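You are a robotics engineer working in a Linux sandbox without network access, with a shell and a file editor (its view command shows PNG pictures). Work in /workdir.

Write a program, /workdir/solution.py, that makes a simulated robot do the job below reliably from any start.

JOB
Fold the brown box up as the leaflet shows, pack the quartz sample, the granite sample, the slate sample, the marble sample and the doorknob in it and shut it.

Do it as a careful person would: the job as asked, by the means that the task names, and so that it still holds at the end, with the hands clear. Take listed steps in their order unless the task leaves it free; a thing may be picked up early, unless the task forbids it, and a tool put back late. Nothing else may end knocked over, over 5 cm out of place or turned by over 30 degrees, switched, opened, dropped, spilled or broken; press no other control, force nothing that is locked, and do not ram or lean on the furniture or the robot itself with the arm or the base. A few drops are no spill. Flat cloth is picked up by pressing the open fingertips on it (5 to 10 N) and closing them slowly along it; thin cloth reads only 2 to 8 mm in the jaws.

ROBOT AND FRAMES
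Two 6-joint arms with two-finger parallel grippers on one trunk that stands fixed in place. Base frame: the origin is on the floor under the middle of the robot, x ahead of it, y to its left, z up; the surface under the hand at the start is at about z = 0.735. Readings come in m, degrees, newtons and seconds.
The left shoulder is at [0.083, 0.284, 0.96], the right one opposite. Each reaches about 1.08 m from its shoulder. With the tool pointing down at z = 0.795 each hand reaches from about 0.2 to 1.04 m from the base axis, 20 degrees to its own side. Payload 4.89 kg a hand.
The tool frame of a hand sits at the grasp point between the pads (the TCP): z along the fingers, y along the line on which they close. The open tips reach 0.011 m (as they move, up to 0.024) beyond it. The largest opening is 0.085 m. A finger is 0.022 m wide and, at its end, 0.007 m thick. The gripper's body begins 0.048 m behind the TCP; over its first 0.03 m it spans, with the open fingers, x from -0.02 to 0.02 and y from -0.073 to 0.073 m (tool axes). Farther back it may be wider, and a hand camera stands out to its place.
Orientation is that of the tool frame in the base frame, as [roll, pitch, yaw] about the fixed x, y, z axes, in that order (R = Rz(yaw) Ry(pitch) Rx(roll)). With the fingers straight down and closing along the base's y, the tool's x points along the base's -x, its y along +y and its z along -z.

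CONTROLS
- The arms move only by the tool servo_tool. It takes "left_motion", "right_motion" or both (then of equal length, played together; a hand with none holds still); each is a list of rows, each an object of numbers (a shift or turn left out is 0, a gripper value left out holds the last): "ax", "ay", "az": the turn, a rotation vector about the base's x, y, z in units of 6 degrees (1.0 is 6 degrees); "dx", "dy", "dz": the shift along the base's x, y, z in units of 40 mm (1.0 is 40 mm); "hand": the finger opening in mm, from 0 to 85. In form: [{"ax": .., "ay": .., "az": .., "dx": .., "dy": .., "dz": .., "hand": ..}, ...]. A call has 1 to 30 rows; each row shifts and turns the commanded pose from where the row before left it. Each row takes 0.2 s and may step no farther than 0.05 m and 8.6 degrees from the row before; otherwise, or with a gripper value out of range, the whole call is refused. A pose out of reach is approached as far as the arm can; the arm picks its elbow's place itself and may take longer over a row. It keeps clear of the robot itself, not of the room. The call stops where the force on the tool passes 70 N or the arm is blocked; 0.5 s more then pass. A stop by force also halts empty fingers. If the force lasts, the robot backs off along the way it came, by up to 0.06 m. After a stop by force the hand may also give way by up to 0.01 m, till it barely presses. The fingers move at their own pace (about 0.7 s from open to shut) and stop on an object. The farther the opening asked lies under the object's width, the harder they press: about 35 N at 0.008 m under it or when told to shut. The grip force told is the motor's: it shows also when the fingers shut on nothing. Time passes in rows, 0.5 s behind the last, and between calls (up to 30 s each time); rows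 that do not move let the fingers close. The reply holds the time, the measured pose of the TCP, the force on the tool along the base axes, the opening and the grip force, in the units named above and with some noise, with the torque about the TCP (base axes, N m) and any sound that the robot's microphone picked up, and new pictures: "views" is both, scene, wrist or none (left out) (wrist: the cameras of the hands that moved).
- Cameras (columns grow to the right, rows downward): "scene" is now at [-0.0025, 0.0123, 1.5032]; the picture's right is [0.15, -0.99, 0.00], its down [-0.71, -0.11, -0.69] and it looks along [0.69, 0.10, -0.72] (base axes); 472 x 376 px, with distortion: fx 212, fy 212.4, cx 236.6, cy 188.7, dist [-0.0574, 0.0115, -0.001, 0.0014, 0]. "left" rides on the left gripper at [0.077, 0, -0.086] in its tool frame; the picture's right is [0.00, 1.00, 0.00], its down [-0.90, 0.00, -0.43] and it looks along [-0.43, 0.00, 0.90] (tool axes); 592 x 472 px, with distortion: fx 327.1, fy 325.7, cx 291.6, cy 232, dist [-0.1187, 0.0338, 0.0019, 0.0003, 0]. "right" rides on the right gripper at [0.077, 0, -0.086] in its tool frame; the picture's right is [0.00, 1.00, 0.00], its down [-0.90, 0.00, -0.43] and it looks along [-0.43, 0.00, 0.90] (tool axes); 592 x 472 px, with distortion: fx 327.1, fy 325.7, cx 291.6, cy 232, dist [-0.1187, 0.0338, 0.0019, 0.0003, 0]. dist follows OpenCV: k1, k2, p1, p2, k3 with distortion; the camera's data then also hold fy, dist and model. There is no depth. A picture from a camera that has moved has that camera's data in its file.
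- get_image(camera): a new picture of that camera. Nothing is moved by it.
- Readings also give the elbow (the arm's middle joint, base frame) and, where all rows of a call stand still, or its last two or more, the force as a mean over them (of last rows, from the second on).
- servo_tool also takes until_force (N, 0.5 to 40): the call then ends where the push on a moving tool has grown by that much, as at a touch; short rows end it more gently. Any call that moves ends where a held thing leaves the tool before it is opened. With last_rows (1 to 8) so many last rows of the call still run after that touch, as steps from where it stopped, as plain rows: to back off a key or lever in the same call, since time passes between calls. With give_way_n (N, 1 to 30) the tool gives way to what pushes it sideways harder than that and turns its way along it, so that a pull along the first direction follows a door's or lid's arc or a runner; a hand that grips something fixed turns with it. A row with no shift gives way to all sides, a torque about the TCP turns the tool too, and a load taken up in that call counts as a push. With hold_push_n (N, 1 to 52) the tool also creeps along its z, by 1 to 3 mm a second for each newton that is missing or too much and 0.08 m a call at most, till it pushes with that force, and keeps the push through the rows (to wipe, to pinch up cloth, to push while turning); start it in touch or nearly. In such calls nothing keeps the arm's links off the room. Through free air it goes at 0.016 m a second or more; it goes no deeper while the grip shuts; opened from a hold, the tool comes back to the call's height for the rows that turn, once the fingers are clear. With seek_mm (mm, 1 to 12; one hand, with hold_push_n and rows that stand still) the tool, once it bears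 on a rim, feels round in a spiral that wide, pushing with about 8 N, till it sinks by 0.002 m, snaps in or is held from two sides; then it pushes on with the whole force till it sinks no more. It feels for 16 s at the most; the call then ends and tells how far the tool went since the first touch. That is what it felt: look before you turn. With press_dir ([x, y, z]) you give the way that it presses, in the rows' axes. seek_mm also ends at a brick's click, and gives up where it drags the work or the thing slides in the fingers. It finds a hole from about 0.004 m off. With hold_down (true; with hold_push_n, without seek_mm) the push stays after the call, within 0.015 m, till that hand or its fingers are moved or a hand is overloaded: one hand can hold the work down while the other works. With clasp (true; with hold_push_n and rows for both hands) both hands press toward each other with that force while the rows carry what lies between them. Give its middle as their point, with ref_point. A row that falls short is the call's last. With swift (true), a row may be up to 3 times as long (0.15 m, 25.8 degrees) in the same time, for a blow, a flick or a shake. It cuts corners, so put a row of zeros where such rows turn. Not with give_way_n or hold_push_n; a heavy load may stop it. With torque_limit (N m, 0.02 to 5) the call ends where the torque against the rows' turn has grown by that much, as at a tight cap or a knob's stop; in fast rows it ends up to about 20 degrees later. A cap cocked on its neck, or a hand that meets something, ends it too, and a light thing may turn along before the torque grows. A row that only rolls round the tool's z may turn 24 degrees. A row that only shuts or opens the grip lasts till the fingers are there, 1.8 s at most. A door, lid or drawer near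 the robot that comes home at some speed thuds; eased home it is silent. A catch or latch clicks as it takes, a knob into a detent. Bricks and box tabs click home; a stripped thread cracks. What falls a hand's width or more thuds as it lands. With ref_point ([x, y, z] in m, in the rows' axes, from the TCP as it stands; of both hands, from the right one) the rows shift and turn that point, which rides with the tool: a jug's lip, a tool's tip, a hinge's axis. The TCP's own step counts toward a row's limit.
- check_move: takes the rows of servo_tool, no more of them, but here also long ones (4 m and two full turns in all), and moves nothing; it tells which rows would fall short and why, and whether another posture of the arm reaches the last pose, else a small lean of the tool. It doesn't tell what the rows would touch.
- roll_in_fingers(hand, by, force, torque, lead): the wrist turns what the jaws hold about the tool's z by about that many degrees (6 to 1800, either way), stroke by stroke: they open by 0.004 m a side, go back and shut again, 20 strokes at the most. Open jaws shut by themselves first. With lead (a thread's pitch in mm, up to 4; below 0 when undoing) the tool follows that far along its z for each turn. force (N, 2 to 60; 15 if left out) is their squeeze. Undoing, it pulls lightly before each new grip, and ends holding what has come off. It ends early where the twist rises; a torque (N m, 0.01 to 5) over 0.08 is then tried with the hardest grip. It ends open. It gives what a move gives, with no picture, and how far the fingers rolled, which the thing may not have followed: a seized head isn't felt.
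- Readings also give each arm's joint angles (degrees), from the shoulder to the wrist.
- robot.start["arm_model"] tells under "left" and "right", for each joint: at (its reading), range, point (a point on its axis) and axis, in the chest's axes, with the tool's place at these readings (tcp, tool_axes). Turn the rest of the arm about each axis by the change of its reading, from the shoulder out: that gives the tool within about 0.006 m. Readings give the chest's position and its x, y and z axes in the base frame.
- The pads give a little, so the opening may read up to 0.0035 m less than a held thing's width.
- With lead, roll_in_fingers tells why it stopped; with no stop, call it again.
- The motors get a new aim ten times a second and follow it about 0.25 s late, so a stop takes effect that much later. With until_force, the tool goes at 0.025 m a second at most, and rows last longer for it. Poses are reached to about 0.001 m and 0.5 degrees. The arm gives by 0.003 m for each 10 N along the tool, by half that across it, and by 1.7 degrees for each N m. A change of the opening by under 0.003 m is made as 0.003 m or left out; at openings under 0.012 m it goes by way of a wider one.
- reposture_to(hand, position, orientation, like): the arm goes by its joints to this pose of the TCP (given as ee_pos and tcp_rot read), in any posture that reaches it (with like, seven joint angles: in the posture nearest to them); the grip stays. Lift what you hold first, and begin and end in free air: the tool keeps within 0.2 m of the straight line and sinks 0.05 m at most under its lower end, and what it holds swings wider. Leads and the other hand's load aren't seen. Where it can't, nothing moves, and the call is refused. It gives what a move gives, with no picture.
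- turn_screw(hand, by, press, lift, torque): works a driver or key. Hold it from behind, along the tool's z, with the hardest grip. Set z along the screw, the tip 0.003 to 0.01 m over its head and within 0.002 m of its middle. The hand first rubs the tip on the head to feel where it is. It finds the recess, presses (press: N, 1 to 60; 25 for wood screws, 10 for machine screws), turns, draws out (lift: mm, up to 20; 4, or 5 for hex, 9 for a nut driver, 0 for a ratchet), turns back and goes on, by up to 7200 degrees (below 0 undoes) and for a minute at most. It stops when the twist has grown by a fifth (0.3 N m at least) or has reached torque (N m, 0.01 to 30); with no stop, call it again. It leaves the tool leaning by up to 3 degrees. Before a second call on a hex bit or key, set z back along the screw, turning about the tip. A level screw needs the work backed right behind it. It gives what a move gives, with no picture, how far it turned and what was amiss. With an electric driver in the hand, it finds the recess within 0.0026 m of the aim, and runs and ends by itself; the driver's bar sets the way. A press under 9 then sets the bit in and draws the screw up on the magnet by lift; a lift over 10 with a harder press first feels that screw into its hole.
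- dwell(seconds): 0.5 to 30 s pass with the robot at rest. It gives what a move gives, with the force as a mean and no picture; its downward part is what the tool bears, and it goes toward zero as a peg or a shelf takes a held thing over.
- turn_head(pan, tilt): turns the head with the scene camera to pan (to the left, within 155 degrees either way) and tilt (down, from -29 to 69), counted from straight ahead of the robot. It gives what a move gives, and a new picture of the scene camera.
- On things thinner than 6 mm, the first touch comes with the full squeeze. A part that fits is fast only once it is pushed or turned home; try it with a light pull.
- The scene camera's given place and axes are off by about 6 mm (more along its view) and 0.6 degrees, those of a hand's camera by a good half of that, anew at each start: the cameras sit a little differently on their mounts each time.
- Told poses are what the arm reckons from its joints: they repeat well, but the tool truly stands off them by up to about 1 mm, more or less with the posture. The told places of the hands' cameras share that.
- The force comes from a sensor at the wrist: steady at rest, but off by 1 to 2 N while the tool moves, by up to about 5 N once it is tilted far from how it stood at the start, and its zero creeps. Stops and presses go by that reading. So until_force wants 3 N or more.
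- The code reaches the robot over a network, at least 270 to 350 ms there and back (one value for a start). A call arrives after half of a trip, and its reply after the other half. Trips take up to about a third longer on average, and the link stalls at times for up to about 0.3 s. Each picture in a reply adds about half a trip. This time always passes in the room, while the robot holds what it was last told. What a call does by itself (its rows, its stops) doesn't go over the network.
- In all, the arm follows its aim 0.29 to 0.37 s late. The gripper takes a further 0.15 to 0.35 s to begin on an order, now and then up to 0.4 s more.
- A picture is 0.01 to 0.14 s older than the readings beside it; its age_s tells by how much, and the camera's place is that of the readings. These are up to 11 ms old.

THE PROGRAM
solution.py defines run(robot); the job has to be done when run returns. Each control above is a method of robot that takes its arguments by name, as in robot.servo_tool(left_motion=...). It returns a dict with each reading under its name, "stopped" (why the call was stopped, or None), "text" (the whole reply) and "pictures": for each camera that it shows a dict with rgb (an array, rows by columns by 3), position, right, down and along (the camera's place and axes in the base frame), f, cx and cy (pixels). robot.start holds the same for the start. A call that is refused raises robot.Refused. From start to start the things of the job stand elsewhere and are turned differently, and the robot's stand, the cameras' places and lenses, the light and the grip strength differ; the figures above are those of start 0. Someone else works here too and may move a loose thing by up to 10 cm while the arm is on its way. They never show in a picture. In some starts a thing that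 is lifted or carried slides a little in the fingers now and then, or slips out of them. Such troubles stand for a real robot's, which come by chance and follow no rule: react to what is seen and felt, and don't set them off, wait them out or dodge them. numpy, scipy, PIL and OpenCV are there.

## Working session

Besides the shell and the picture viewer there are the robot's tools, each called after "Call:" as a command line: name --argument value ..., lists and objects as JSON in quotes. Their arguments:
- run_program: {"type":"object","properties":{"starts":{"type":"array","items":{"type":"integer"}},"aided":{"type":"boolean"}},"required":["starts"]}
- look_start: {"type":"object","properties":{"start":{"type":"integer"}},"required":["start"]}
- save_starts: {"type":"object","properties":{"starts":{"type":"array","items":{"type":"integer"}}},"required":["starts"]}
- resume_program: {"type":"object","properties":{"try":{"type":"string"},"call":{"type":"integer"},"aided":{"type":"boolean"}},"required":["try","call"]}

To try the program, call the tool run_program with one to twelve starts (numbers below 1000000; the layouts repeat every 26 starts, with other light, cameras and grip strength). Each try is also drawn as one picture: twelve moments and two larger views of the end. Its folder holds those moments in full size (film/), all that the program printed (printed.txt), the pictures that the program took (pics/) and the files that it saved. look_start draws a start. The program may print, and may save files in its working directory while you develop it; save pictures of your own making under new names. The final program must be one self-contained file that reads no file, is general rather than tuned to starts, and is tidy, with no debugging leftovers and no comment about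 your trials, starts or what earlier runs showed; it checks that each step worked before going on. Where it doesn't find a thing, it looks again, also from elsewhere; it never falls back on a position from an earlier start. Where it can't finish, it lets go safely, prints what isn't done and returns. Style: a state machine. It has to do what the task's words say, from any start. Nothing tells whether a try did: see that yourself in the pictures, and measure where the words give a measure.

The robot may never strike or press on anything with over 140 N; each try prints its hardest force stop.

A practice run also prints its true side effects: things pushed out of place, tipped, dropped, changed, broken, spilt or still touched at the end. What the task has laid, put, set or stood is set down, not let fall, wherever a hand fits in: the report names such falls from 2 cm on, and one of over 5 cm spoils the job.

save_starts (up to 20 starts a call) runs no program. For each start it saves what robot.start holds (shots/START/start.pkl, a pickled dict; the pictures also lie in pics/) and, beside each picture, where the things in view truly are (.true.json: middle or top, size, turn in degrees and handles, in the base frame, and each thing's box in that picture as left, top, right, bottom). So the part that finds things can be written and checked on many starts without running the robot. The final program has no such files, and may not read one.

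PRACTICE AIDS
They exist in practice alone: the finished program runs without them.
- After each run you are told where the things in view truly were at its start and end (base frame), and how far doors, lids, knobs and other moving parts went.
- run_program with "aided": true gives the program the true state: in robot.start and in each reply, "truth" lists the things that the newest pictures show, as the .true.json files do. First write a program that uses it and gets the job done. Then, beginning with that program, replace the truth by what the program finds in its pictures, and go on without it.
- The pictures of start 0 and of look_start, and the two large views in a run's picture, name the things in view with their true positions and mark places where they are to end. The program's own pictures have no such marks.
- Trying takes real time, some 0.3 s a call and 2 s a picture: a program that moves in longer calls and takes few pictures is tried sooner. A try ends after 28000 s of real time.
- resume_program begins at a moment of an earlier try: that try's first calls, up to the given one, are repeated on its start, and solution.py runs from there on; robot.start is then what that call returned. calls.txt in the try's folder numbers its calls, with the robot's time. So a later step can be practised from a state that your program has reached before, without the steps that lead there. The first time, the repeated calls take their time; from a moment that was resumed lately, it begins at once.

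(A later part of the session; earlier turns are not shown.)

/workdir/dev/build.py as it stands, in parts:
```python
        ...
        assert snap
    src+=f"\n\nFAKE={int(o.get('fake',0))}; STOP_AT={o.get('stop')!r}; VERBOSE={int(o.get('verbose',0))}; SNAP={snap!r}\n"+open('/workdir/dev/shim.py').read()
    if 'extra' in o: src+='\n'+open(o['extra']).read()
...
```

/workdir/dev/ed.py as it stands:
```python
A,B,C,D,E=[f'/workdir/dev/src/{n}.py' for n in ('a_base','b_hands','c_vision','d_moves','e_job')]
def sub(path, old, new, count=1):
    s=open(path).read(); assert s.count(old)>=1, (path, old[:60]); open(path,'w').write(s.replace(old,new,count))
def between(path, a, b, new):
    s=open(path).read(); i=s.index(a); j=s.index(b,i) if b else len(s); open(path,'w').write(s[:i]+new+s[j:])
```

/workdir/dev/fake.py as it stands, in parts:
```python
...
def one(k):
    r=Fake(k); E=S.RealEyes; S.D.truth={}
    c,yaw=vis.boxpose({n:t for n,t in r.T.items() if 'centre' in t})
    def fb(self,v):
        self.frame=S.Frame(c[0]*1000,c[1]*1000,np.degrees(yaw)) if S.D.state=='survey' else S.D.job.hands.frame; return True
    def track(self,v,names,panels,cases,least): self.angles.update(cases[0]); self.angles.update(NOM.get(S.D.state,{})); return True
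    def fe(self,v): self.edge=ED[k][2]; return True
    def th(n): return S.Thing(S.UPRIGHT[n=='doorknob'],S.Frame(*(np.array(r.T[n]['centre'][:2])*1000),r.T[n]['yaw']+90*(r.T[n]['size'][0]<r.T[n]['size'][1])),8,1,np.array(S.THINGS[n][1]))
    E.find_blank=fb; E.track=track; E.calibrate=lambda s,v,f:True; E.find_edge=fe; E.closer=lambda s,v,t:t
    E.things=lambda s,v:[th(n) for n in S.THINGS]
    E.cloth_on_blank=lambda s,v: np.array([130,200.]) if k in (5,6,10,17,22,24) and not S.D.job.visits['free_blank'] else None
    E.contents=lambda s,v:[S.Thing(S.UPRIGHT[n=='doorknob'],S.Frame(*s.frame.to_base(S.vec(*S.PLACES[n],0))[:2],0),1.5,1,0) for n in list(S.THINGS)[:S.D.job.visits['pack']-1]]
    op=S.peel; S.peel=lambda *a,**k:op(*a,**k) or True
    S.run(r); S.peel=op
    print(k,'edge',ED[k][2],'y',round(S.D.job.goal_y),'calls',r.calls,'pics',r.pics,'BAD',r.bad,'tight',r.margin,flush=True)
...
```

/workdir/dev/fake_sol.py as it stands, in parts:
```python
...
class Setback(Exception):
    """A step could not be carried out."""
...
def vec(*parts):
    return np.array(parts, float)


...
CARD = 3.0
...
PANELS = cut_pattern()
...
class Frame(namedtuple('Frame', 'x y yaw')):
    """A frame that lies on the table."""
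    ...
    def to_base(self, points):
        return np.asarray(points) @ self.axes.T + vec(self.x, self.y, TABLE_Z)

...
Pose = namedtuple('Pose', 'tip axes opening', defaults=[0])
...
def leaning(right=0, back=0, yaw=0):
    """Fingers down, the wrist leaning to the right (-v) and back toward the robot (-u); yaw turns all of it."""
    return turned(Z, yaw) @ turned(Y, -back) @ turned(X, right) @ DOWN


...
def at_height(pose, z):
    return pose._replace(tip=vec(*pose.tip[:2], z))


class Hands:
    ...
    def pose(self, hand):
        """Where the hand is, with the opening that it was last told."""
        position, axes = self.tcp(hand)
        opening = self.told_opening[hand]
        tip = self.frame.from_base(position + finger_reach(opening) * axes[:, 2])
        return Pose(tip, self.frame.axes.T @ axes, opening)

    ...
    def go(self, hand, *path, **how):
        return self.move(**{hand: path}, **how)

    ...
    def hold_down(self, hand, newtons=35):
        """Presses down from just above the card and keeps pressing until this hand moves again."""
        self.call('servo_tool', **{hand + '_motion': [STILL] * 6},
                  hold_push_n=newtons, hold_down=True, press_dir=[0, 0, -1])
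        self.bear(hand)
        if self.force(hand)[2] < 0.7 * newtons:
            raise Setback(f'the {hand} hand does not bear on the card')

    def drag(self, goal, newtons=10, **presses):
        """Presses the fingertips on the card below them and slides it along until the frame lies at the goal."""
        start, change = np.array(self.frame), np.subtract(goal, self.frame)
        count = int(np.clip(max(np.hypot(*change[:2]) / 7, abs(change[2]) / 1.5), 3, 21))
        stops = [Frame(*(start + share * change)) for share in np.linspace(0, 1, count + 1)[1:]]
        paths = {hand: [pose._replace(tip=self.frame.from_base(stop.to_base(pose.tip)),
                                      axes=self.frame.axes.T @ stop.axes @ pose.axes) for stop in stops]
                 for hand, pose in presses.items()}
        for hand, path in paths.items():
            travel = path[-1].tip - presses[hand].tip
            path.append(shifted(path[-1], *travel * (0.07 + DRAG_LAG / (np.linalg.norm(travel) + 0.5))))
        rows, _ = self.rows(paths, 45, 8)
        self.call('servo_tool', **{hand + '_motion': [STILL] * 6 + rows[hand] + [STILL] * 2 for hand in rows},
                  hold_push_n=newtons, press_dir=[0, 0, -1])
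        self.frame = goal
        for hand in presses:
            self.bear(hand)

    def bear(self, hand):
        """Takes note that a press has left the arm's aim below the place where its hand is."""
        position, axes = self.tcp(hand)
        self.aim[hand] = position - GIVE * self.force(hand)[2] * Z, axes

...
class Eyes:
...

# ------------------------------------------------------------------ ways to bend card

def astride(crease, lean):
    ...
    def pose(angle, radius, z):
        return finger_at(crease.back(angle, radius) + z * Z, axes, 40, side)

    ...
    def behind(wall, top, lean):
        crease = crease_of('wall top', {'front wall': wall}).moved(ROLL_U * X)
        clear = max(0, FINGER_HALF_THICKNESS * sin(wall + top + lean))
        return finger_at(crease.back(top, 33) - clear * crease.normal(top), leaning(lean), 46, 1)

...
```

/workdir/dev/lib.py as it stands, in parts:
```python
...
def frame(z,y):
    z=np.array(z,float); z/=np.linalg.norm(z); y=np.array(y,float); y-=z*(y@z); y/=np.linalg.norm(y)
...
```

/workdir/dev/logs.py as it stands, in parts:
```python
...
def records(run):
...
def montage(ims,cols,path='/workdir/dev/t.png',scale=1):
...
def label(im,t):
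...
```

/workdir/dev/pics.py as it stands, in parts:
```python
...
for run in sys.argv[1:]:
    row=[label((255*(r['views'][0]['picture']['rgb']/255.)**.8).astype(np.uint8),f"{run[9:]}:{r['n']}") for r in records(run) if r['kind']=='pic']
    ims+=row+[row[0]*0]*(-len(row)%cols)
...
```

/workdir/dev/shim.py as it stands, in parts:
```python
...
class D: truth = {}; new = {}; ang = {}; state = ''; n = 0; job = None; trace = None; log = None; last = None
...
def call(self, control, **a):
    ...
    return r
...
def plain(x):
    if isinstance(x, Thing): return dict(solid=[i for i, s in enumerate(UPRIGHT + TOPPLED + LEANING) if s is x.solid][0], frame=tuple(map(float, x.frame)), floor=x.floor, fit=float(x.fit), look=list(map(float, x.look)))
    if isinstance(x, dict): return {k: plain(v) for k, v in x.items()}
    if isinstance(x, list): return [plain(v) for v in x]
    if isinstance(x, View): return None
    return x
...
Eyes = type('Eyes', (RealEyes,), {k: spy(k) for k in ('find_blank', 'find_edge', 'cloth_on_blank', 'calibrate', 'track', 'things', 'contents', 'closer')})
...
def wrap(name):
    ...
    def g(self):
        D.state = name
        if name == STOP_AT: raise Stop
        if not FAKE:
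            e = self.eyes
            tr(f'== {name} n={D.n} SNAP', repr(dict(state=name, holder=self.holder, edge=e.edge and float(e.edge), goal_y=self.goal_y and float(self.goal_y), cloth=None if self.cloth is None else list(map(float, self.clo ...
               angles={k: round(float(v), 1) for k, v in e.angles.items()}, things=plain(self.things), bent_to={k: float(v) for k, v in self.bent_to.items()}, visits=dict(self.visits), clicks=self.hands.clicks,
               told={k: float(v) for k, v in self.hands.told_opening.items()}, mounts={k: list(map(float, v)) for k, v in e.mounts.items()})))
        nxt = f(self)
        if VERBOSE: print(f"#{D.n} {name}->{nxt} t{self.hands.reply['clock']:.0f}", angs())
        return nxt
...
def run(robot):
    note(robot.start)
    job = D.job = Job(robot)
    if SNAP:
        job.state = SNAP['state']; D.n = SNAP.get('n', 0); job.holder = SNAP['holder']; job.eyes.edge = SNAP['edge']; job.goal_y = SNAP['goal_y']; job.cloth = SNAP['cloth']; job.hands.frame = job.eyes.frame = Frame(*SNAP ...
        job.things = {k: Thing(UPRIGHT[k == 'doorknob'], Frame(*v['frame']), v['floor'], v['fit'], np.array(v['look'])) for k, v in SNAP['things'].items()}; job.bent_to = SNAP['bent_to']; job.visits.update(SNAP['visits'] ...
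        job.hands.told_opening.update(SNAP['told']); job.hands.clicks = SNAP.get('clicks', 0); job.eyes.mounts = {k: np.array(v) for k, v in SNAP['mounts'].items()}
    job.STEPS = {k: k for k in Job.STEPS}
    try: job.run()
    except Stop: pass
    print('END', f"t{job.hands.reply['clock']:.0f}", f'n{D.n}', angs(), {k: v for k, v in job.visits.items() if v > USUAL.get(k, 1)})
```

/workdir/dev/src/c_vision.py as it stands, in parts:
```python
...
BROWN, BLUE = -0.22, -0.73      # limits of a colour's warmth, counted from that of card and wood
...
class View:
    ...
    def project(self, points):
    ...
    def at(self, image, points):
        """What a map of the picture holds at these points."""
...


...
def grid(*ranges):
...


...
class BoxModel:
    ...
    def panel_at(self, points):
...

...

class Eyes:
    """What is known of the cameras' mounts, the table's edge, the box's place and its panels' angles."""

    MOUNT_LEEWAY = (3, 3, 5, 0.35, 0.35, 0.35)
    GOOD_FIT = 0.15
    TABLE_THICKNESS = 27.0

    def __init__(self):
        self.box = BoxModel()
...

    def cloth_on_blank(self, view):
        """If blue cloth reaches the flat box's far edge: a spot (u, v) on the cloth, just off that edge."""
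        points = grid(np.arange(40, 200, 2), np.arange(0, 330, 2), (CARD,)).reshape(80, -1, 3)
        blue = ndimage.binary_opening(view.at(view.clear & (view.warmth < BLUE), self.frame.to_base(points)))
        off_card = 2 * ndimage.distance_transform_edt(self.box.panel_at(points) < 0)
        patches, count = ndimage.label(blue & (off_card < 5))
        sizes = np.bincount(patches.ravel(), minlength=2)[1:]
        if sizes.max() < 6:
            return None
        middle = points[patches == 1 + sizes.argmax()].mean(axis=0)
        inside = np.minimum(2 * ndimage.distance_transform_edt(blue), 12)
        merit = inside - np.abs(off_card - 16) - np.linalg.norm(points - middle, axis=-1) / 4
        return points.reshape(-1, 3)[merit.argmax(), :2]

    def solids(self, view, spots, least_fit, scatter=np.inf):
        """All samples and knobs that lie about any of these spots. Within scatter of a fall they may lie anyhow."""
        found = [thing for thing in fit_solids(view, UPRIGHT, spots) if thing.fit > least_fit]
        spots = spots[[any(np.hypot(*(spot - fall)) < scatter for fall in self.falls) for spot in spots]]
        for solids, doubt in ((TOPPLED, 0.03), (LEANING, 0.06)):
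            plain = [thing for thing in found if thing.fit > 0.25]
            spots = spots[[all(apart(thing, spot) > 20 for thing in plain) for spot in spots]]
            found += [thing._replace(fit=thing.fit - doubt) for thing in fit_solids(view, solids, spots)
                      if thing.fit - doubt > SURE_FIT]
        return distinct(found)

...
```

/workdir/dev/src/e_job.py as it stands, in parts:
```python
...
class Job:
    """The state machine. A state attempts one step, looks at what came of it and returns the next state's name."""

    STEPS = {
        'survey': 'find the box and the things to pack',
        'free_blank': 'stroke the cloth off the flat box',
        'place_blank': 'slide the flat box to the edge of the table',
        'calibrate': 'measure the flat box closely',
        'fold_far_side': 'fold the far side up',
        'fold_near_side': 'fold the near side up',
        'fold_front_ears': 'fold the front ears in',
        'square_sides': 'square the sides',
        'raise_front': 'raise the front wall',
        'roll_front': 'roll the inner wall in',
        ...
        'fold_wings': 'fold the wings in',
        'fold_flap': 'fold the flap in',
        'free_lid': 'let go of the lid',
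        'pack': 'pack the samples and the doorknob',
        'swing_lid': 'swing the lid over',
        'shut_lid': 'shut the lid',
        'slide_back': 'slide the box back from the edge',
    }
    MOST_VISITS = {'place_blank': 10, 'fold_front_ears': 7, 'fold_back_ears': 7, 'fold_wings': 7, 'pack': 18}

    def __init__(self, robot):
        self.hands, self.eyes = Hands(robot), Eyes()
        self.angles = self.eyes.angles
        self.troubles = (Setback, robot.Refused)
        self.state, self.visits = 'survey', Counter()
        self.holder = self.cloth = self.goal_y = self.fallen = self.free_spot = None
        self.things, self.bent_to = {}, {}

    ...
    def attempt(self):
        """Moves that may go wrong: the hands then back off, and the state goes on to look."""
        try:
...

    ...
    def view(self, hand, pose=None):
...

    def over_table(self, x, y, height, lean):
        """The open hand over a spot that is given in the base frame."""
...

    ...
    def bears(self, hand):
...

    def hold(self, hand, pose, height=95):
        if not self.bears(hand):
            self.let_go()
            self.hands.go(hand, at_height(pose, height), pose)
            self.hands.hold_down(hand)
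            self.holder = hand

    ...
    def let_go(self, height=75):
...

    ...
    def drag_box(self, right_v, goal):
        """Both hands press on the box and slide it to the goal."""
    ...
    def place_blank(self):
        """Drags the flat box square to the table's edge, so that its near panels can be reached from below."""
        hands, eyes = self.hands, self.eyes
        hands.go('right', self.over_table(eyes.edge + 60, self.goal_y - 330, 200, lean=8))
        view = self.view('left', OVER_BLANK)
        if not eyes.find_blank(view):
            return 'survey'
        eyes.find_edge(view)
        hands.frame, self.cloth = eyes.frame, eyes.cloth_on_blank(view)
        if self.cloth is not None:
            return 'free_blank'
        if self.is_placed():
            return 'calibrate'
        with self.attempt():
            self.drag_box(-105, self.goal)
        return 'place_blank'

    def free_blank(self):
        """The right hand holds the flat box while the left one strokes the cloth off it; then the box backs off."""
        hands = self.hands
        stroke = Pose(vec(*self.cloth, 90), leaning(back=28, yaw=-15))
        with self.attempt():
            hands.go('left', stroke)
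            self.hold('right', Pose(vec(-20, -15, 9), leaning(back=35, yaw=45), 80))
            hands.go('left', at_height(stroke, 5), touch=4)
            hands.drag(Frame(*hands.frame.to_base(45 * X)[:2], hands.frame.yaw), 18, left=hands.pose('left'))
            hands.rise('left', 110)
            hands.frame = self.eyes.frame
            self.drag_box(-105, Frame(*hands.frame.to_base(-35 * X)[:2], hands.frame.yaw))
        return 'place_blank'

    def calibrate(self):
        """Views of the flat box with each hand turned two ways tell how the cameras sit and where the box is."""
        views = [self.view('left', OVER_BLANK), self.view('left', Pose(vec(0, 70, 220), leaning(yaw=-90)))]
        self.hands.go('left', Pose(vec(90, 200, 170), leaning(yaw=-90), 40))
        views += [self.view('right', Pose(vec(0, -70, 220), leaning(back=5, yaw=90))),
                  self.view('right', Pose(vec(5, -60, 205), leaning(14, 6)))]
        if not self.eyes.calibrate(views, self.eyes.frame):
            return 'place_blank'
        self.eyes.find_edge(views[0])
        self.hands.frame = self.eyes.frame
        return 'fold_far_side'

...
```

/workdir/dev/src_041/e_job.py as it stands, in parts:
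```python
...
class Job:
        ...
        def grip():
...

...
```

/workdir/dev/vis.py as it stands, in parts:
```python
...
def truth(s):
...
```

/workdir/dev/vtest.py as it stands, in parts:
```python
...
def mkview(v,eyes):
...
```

View /workdir/dev/t.png

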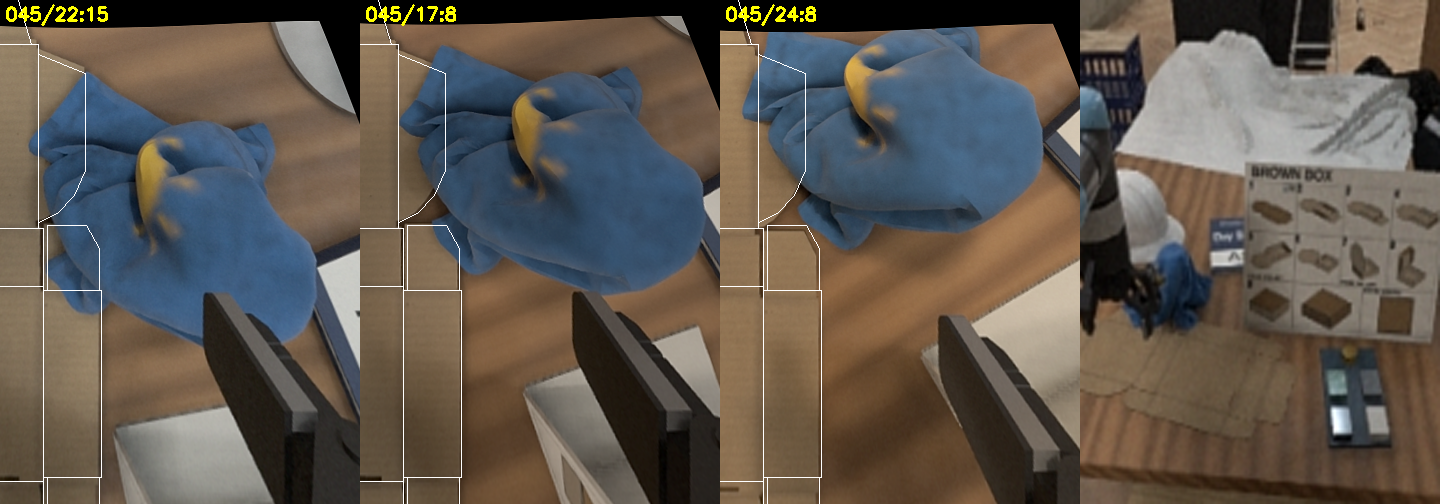

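```bash
cd /workdir && cp -r dev/src dev/src_045 && cat > dev/e1.py <<'E'
from ed import *
between(C,'    def cloth_on_blank(self, view):','    def solids(',
'''    def cloth_on_blank(self, view):
        """Where blue cloth reaches onto the flat box's far edge: at the lid's end (1) and at the tray's (-1)."""
        points = grid(np.arange(30, 200, 2), np.arange(0, 350, 2), (CARD,)).reshape(85, -1, 3)
        u, v = points[..., 0], points[..., 1]
        blue = ndimage.binary_opening(view.at(view.clear & (view.warmth < BLUE), self.frame.to_base(points)))
        card = ndimage.binary_dilation(self.box.panel_at(points) >= 0)
        depth = 2 * (ndimage.distance_transform_edt(card) - ndimage.distance_transform_edt(~card))
        snags = []
        for end in (1, -1):
            touching = blue & (depth > -5) & (end * (v - 135) > 0)
            if touching.sum() > 5:
                deepest = depth[touching].max()
                tip = points[touching & (depth > deepest - 3)].mean(axis=0)
                across = v[blue & (np.abs(u - tip[0] - 28) < 3) & (np.abs(v - tip[1]) < 75)]
                border = end * np.max(end * across, initial=end * tip[1])
                snags.append(Snag(end, deepest, tip, vec(tip[0] + 36, border - end * 25, 0)))
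        return snags

''')
sub(C,'class Eyes',"Snag = namedtuple('Snag', 'end depth tip handle')\n\n\nclass Eyes")
sub(B,'    def drag(self, goal,','''    def gather(self, hand, newtons=8):
        """Presses the open fingertips on cloth and closes them slowly along it."""
        self.hold_down(hand, newtons)
        openings = [*np.arange(self.told_opening[hand] - 6, 12, -6), 0, 0, 0, 0]
        self.call('servo_tool', **{hand + '_motion': [{'hand': float(opening)} for opening in openings]},
                  hold_push_n=newtons, press_dir=[0, 0, -1])
        self.told_opening[hand] = 0
        self.bear(hand)

    def drag(self, goal,''')
sub(B,"< 0.7 * newtons:\n            raise Setback(f'the {hand} hand does not bear on the card')","< 0.7 * newtons - 2:\n            raise Setback(f'the {hand} hand does not bear on anything')")
sub(D,'''# ------------------------------------------------------------------ ways to bend card
''','''# ------------------------------------------------------------------ ways to free the card

def draw_off(hands, snag):
    """The left hand pinches cloth that is caught on the flat box and draws it off.

    Cloth that is caught in the wing's crease does not come out across it, but slides along it to its end.
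    """
    def pull(*corners, most):
        """Whether the cloth has followed the hand through the corners without pulling back harder than most."""
        slack = 0
        for corner in corners:
            start = hands.pose('left').tip
            for tip in np.linspace(start, corner, int(np.linalg.norm(corner - start) / 9) + 2)[1:]:
                hands.go('left', Pose(tip, leaning(back=np.interp(tip[0], (130, 190), (20, 35)), yaw=10)), step=5, rest=1)
                force = np.linalg.norm((hands.force('left') - unloaded)[:2])
                slack = slack + 1 if force < 2.5 else 0
                if force > most or slack > 2 and np.linalg.norm(tip - snag.handle) > 55:
                    return force < most
        return slack > 0

    above = Pose(snag.handle + 100 * Z, leaning(back=20, yaw=10), 62)
    hands.go('left', above, rest=2)
    unloaded = hands.force('left')
    hands.go('left', at_height(above, 3), touch=5)
    hands.gather('left')
    across, v = snag.handle + vec(60, 10 + 8 * snag.end, 17), snag.handle[1]
    if snag.end < 0:
        pull(across, most=20)
    elif snag.tip[0] < 78 or not pull(across, most=11):
        pull(vec(98, v + 25, 16), vec(98, max(v + 40, 320), 17), vec(125, max(v + 85, 365), 17), most=20)
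    hands.go('left', hands.pose('left')._replace(tip=vec(max(snag.handle[0] + 20, 145), v + 10, 20)), step=10)
    hands.grip('left', 60)
    hands.go('left', at_height(hands.pose('left'), 110), step=15)


# ------------------------------------------------------------------ ways to bend card
''')
sub(E,"'stroke the cloth off the flat box'","'get the flat box free of the cloth'")
sub(E,"MOST_VISITS = {'place_blank': 10, 'fold_front_ears': 7, 'fold_back_ears': 7, 'fold_wings': 7, 'pack': 18}",
"MOST_VISITS = {'free_blank': 10, 'place_blank': 16, 'fold_front_ears': 7, 'fold_back_ears': 7, 'fold_wings': 7,\n                   'pack': 18}")
sub(E,"self.holder = self.cloth = self.goal_y","self.holder = self.goal_y")
sub(E,"self.things, self.bent_to = {}, {}","self.things, self.bent_to, self.snags, self.snag_depths = {}, {}, [], {}")
sub(E,'''        hands.go('right', self.over_table(eyes.edge + 60, self.goal_y - 330, 200, lean=8))
''','''        self.let_go()
        hands.go('right', self.over_table(eyes.edge + 60, self.goal_y - 330, 200, lean=8))
''')
sub(E,'''hands.frame, self.cloth = eyes.frame, eyes.cloth_on_blank(view)
        if self.cloth is not None:''','''hands.frame, self.snags = eyes.frame, eyes.cloth_on_blank(view)
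        if self.snags:''')
between(E,'    def free_blank(self):','    def calibrate(self):','''    def free_blank(self):
        """A short drag leaves loose cloth behind. Cloth that lies far in, or has stayed as far in, is caught."""
        hands = self.hands
        caught = [snag for snag in self.snags if snag.depth > self.snag_depths.get(snag.end, 22) - 10]
        self.snag_depths.update({snag.end: snag.depth for snag in caught[:1] or self.snags})
        with self.attempt():
            if caught:
                hands.go('left', Pose(caught[0].handle + 130 * Z, leaning(back=20, yaw=10), 62))
                self.hold('right', Pose(vec(-40, 35, 9), leaning(back=32, yaw=50)), newtons=45)
                draw_off(hands, caught[0])
            else:
                self.drag_box(-105, Frame(*hands.frame.to_base(-28 * X)[:2], hands.frame.yaw))
        return 'place_blank'

''')
sub(E,'''    def hold(self, hand, pose, height=95):
        if not self.bears(hand):
            self.let_go()
            self.hands.go(hand, at_height(pose, height), pose)
            self.hands.hold_down(hand)''','''    def hold(self, hand, pose, newtons=35):
        if not self.bears(hand):
            self.let_go()
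            self.hands.go(hand, at_height(pose, 95), pose)
            self.hands.hold_down(hand, newtons)''')
S='/workdir/dev/shim.py'
sub(S,"cloth=None if self.cloth is None else list(map(float, self.cloth)), ","depths={k: float(v) for k, v in self.snag_depths.items()}, ")
sub(S,"job.cloth = SNAP['cloth']; ","job.snag_depths = SNAP.get('depths', {}); ")
sub(S,"    if isinstance(x, dict): return","    if isinstance(x, Snag): return tuple(x)\n    if isinstance(x, dict): return")
sub(S,"""txt = f"{out} {[v['centre'] for k, v in D.truth.items() if 'shirt' in k]}\"""","""txt = f"{[f'{s.end} d{s.depth:.0f} {s.tip[:2]} {s.handle[:2]}' for s in out]} {[v['centre'] for k, v in D.new.items() if 'shirt' in k]}\"""")
sub('/workdir/dev/fake.py',"np.array([130,200.]) if k in (5,6,10,17,22,24) and not S.D.job.visits['free_blank'] else None",
 "[[S.Snag(1,40,S.vec(66,200,0),S.vec(102,220,0))],[S.Snag(1,40,S.vec(92,200,0),S.vec(128,220,0))],[S.Snag(-1,40,S.vec(112,95,0),S.vec(148,90,0))],[]][min(S.D.job.visits['free_blank'],3)] if k in (5,6,10,17,22,24) else []")
E
cd dev && python3 e1.py && cd .. && grep -n "hold(" dev/src/e_job.py && cat > dev/cl.py <<'E'
import sys; sys.path.insert(0,'/workdir/dev')
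from rect import *
ims=[]
for run in sys.argv[1:]:
    for r in [r for r in records(run) if r['kind']=='cloth_on_blank'][:12]:
        e=S.Eyes(); e.mounts=r['pre']['mounts']; v=mkview(r['views'][0],e); e.frame=S.Frame(*r['frame']); sn=e.cloth_on_blank(v)
        k=1.1; U,V=np.meshgrid(np.arange(40,230,1/k),np.arange(350,30,-1/k))
        P=v.project(e.frame.to_base(np.c_[U.ravel(),V.ravel(),np.full(U.size,3)])).reshape(*U.shape,2).astype(np.float32)
        im=cv2.remap((255*(v.rgb/255.)**.8).astype(np.uint8),P[...,0],P[...,1],cv2.INTER_CUBIC); px=lambda a,b:(int((a-40)*k),int((350-b)*k))
        for p in S.PANELS.values(): cv2.polylines(im,[np.array([px(*q) for q in p.outline])],True,(255,255,255),1)
        for s in sn:
            cv2.circle(im,px(*s.tip[:2]),3,(255,0,0),-1); cv2.putText(im,f'{s.depth:.0f}',px(42,s.tip[1]),0,.45,(0,0,0),1)
            for d in (-31,31): cv2.line(im,px(s.handle[0]-11-.17*d,s.handle[1]+d),px(s.handle[0]+11-.17*d,s.handle[1]+d),(0,255,0),2)
        ims.append(label(im,f"{run[9:]}:{r['n']}"))
montage(ims,7)
E
python3 dev/cl.py 045_start24 045_start50 045_start22 045_start48 045_start17 033_start10 033_start5 033_start22 && python3 dev/fake.py 5 6 10 17 22 24
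```

```text
144:    def hold(self, hand, pose, newtons=35):
152:        self.hold('left', Pose(vec(10, 40, 8), leaning(-35)))
248:                self.hold('right', Pose(vec(-40, 35, 9), leaning(back=32, yaw=50)), newtons=45)
270:            self.hold('right', Pose(vec(-18, -30, 8), leaning(40)))
377:        self.hold('right', Pose(vec(0, 5, 8), leaning(22)))
The box is folded, packed and shut.
END t655 n334  {'place_blank': 5, 'free_blank': 3}
5 edge 600.0 y 82 calls 289 pics 41 BAD {} tight {}
The box is folded, packed and shut.
END t654 n668  {'place_blank': 5, 'free_blank': 3}
6 edge 550.0 y 82 calls 289 pics 41 BAD {} tight {}
The box is folded, packed and shut.
END t655 n1002  {'place_blank': 5, 'free_blank': 3}
10 edge 650.0 y 132 calls 289 pics 41 BAD {} tight {}
The box is folded, packed and shut.
END t656 n1336  {'place_blank': 5, 'free_blank': 3}
17 edge 600.0 y 67 calls 289 pics 41 BAD {} tight {}
The box is folded, packed and shut.
END t656 n1670  {'place_blank': 5, 'free_blank': 3}
22 edge 600.0 y 121 calls 289 pics 41 BAD {} tight {}
The box is folded, packed and shut.
END t655 n2004  {'place_blank': 5, 'free_blank': 3}
24 edge 550.0 y 64 calls 289 pics 41 BAD {} tight {}
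```

View /workdir/dev/t.png

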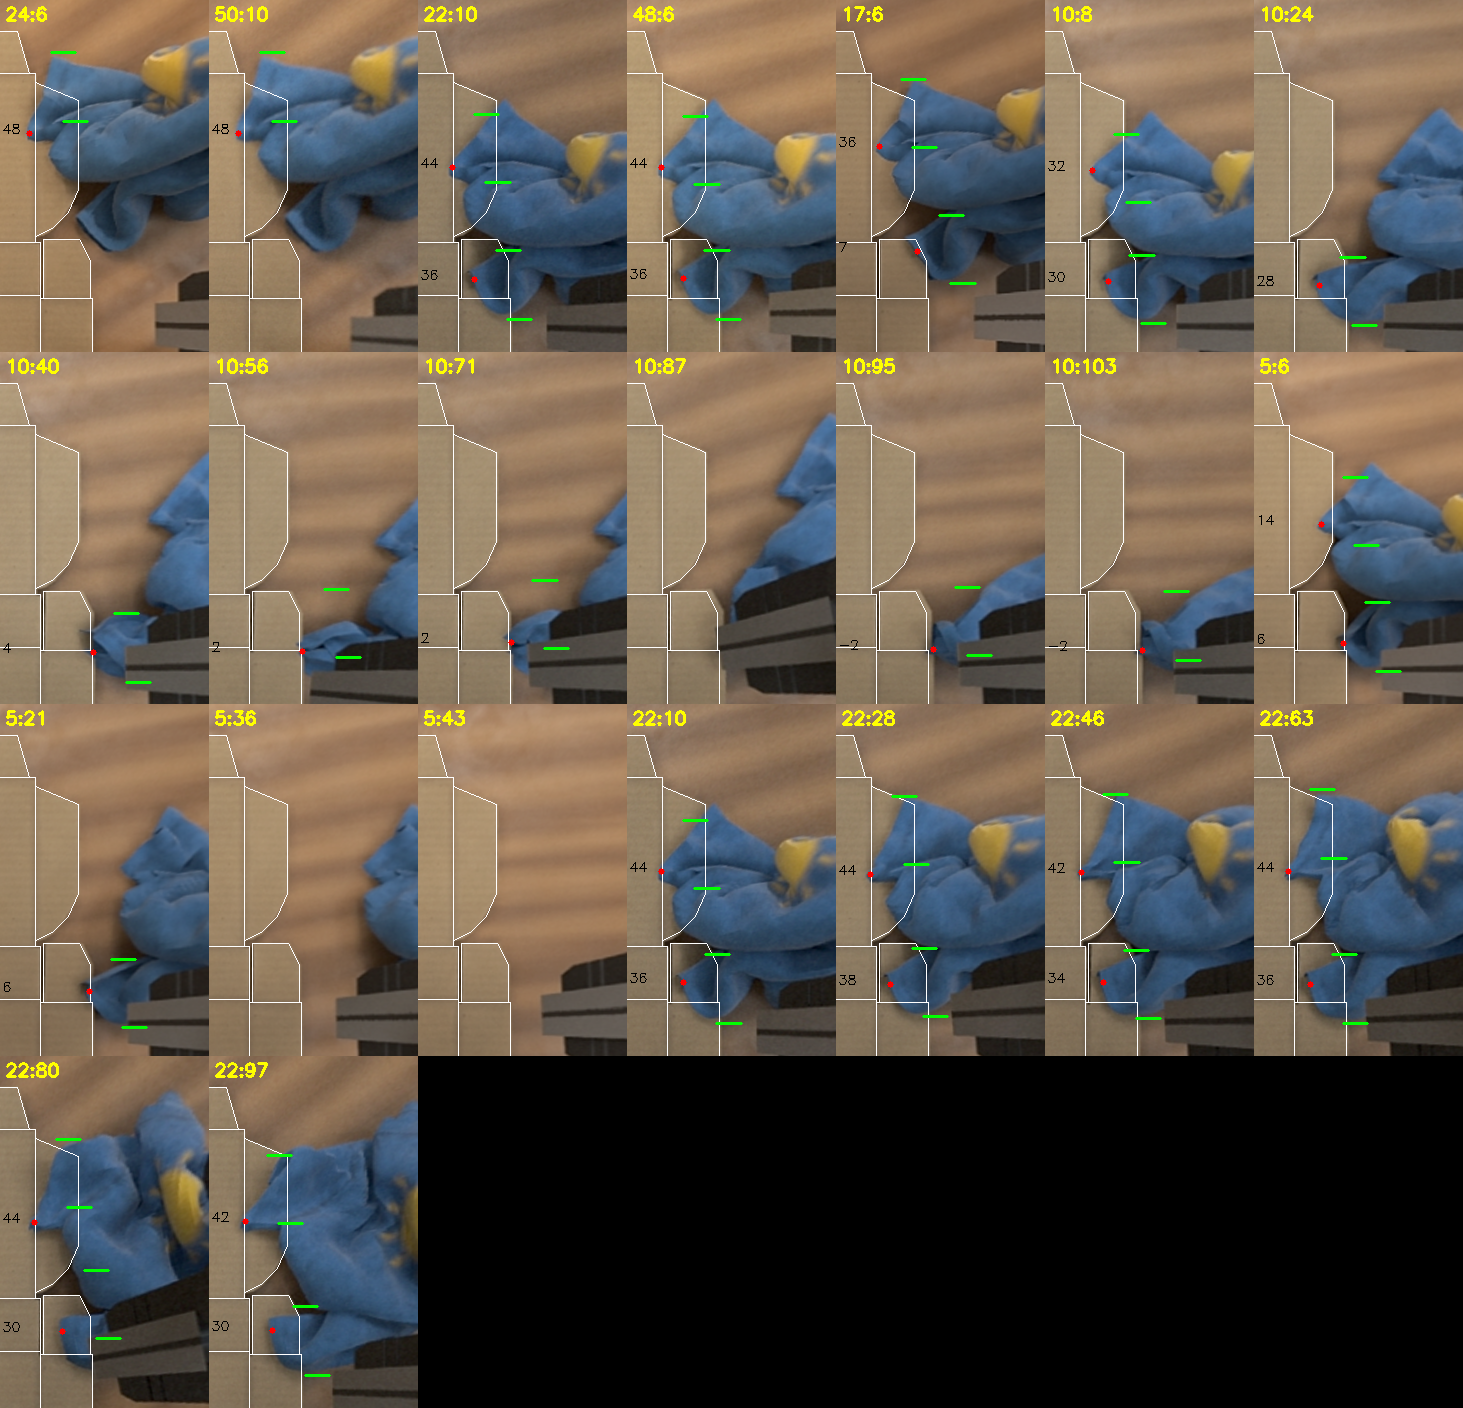

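```bash
cd /workdir; ls; wc -l dev/src/*.py
```

```text
dev
pics
runs
shots
solution.py
start0
  142 dev/src/a_base.py
  211 dev/src/b_hands.py
  544 dev/src/c_vision.py
  283 dev/src/d_moves.py
  607 dev/src/e_job.py
 1787 total
```

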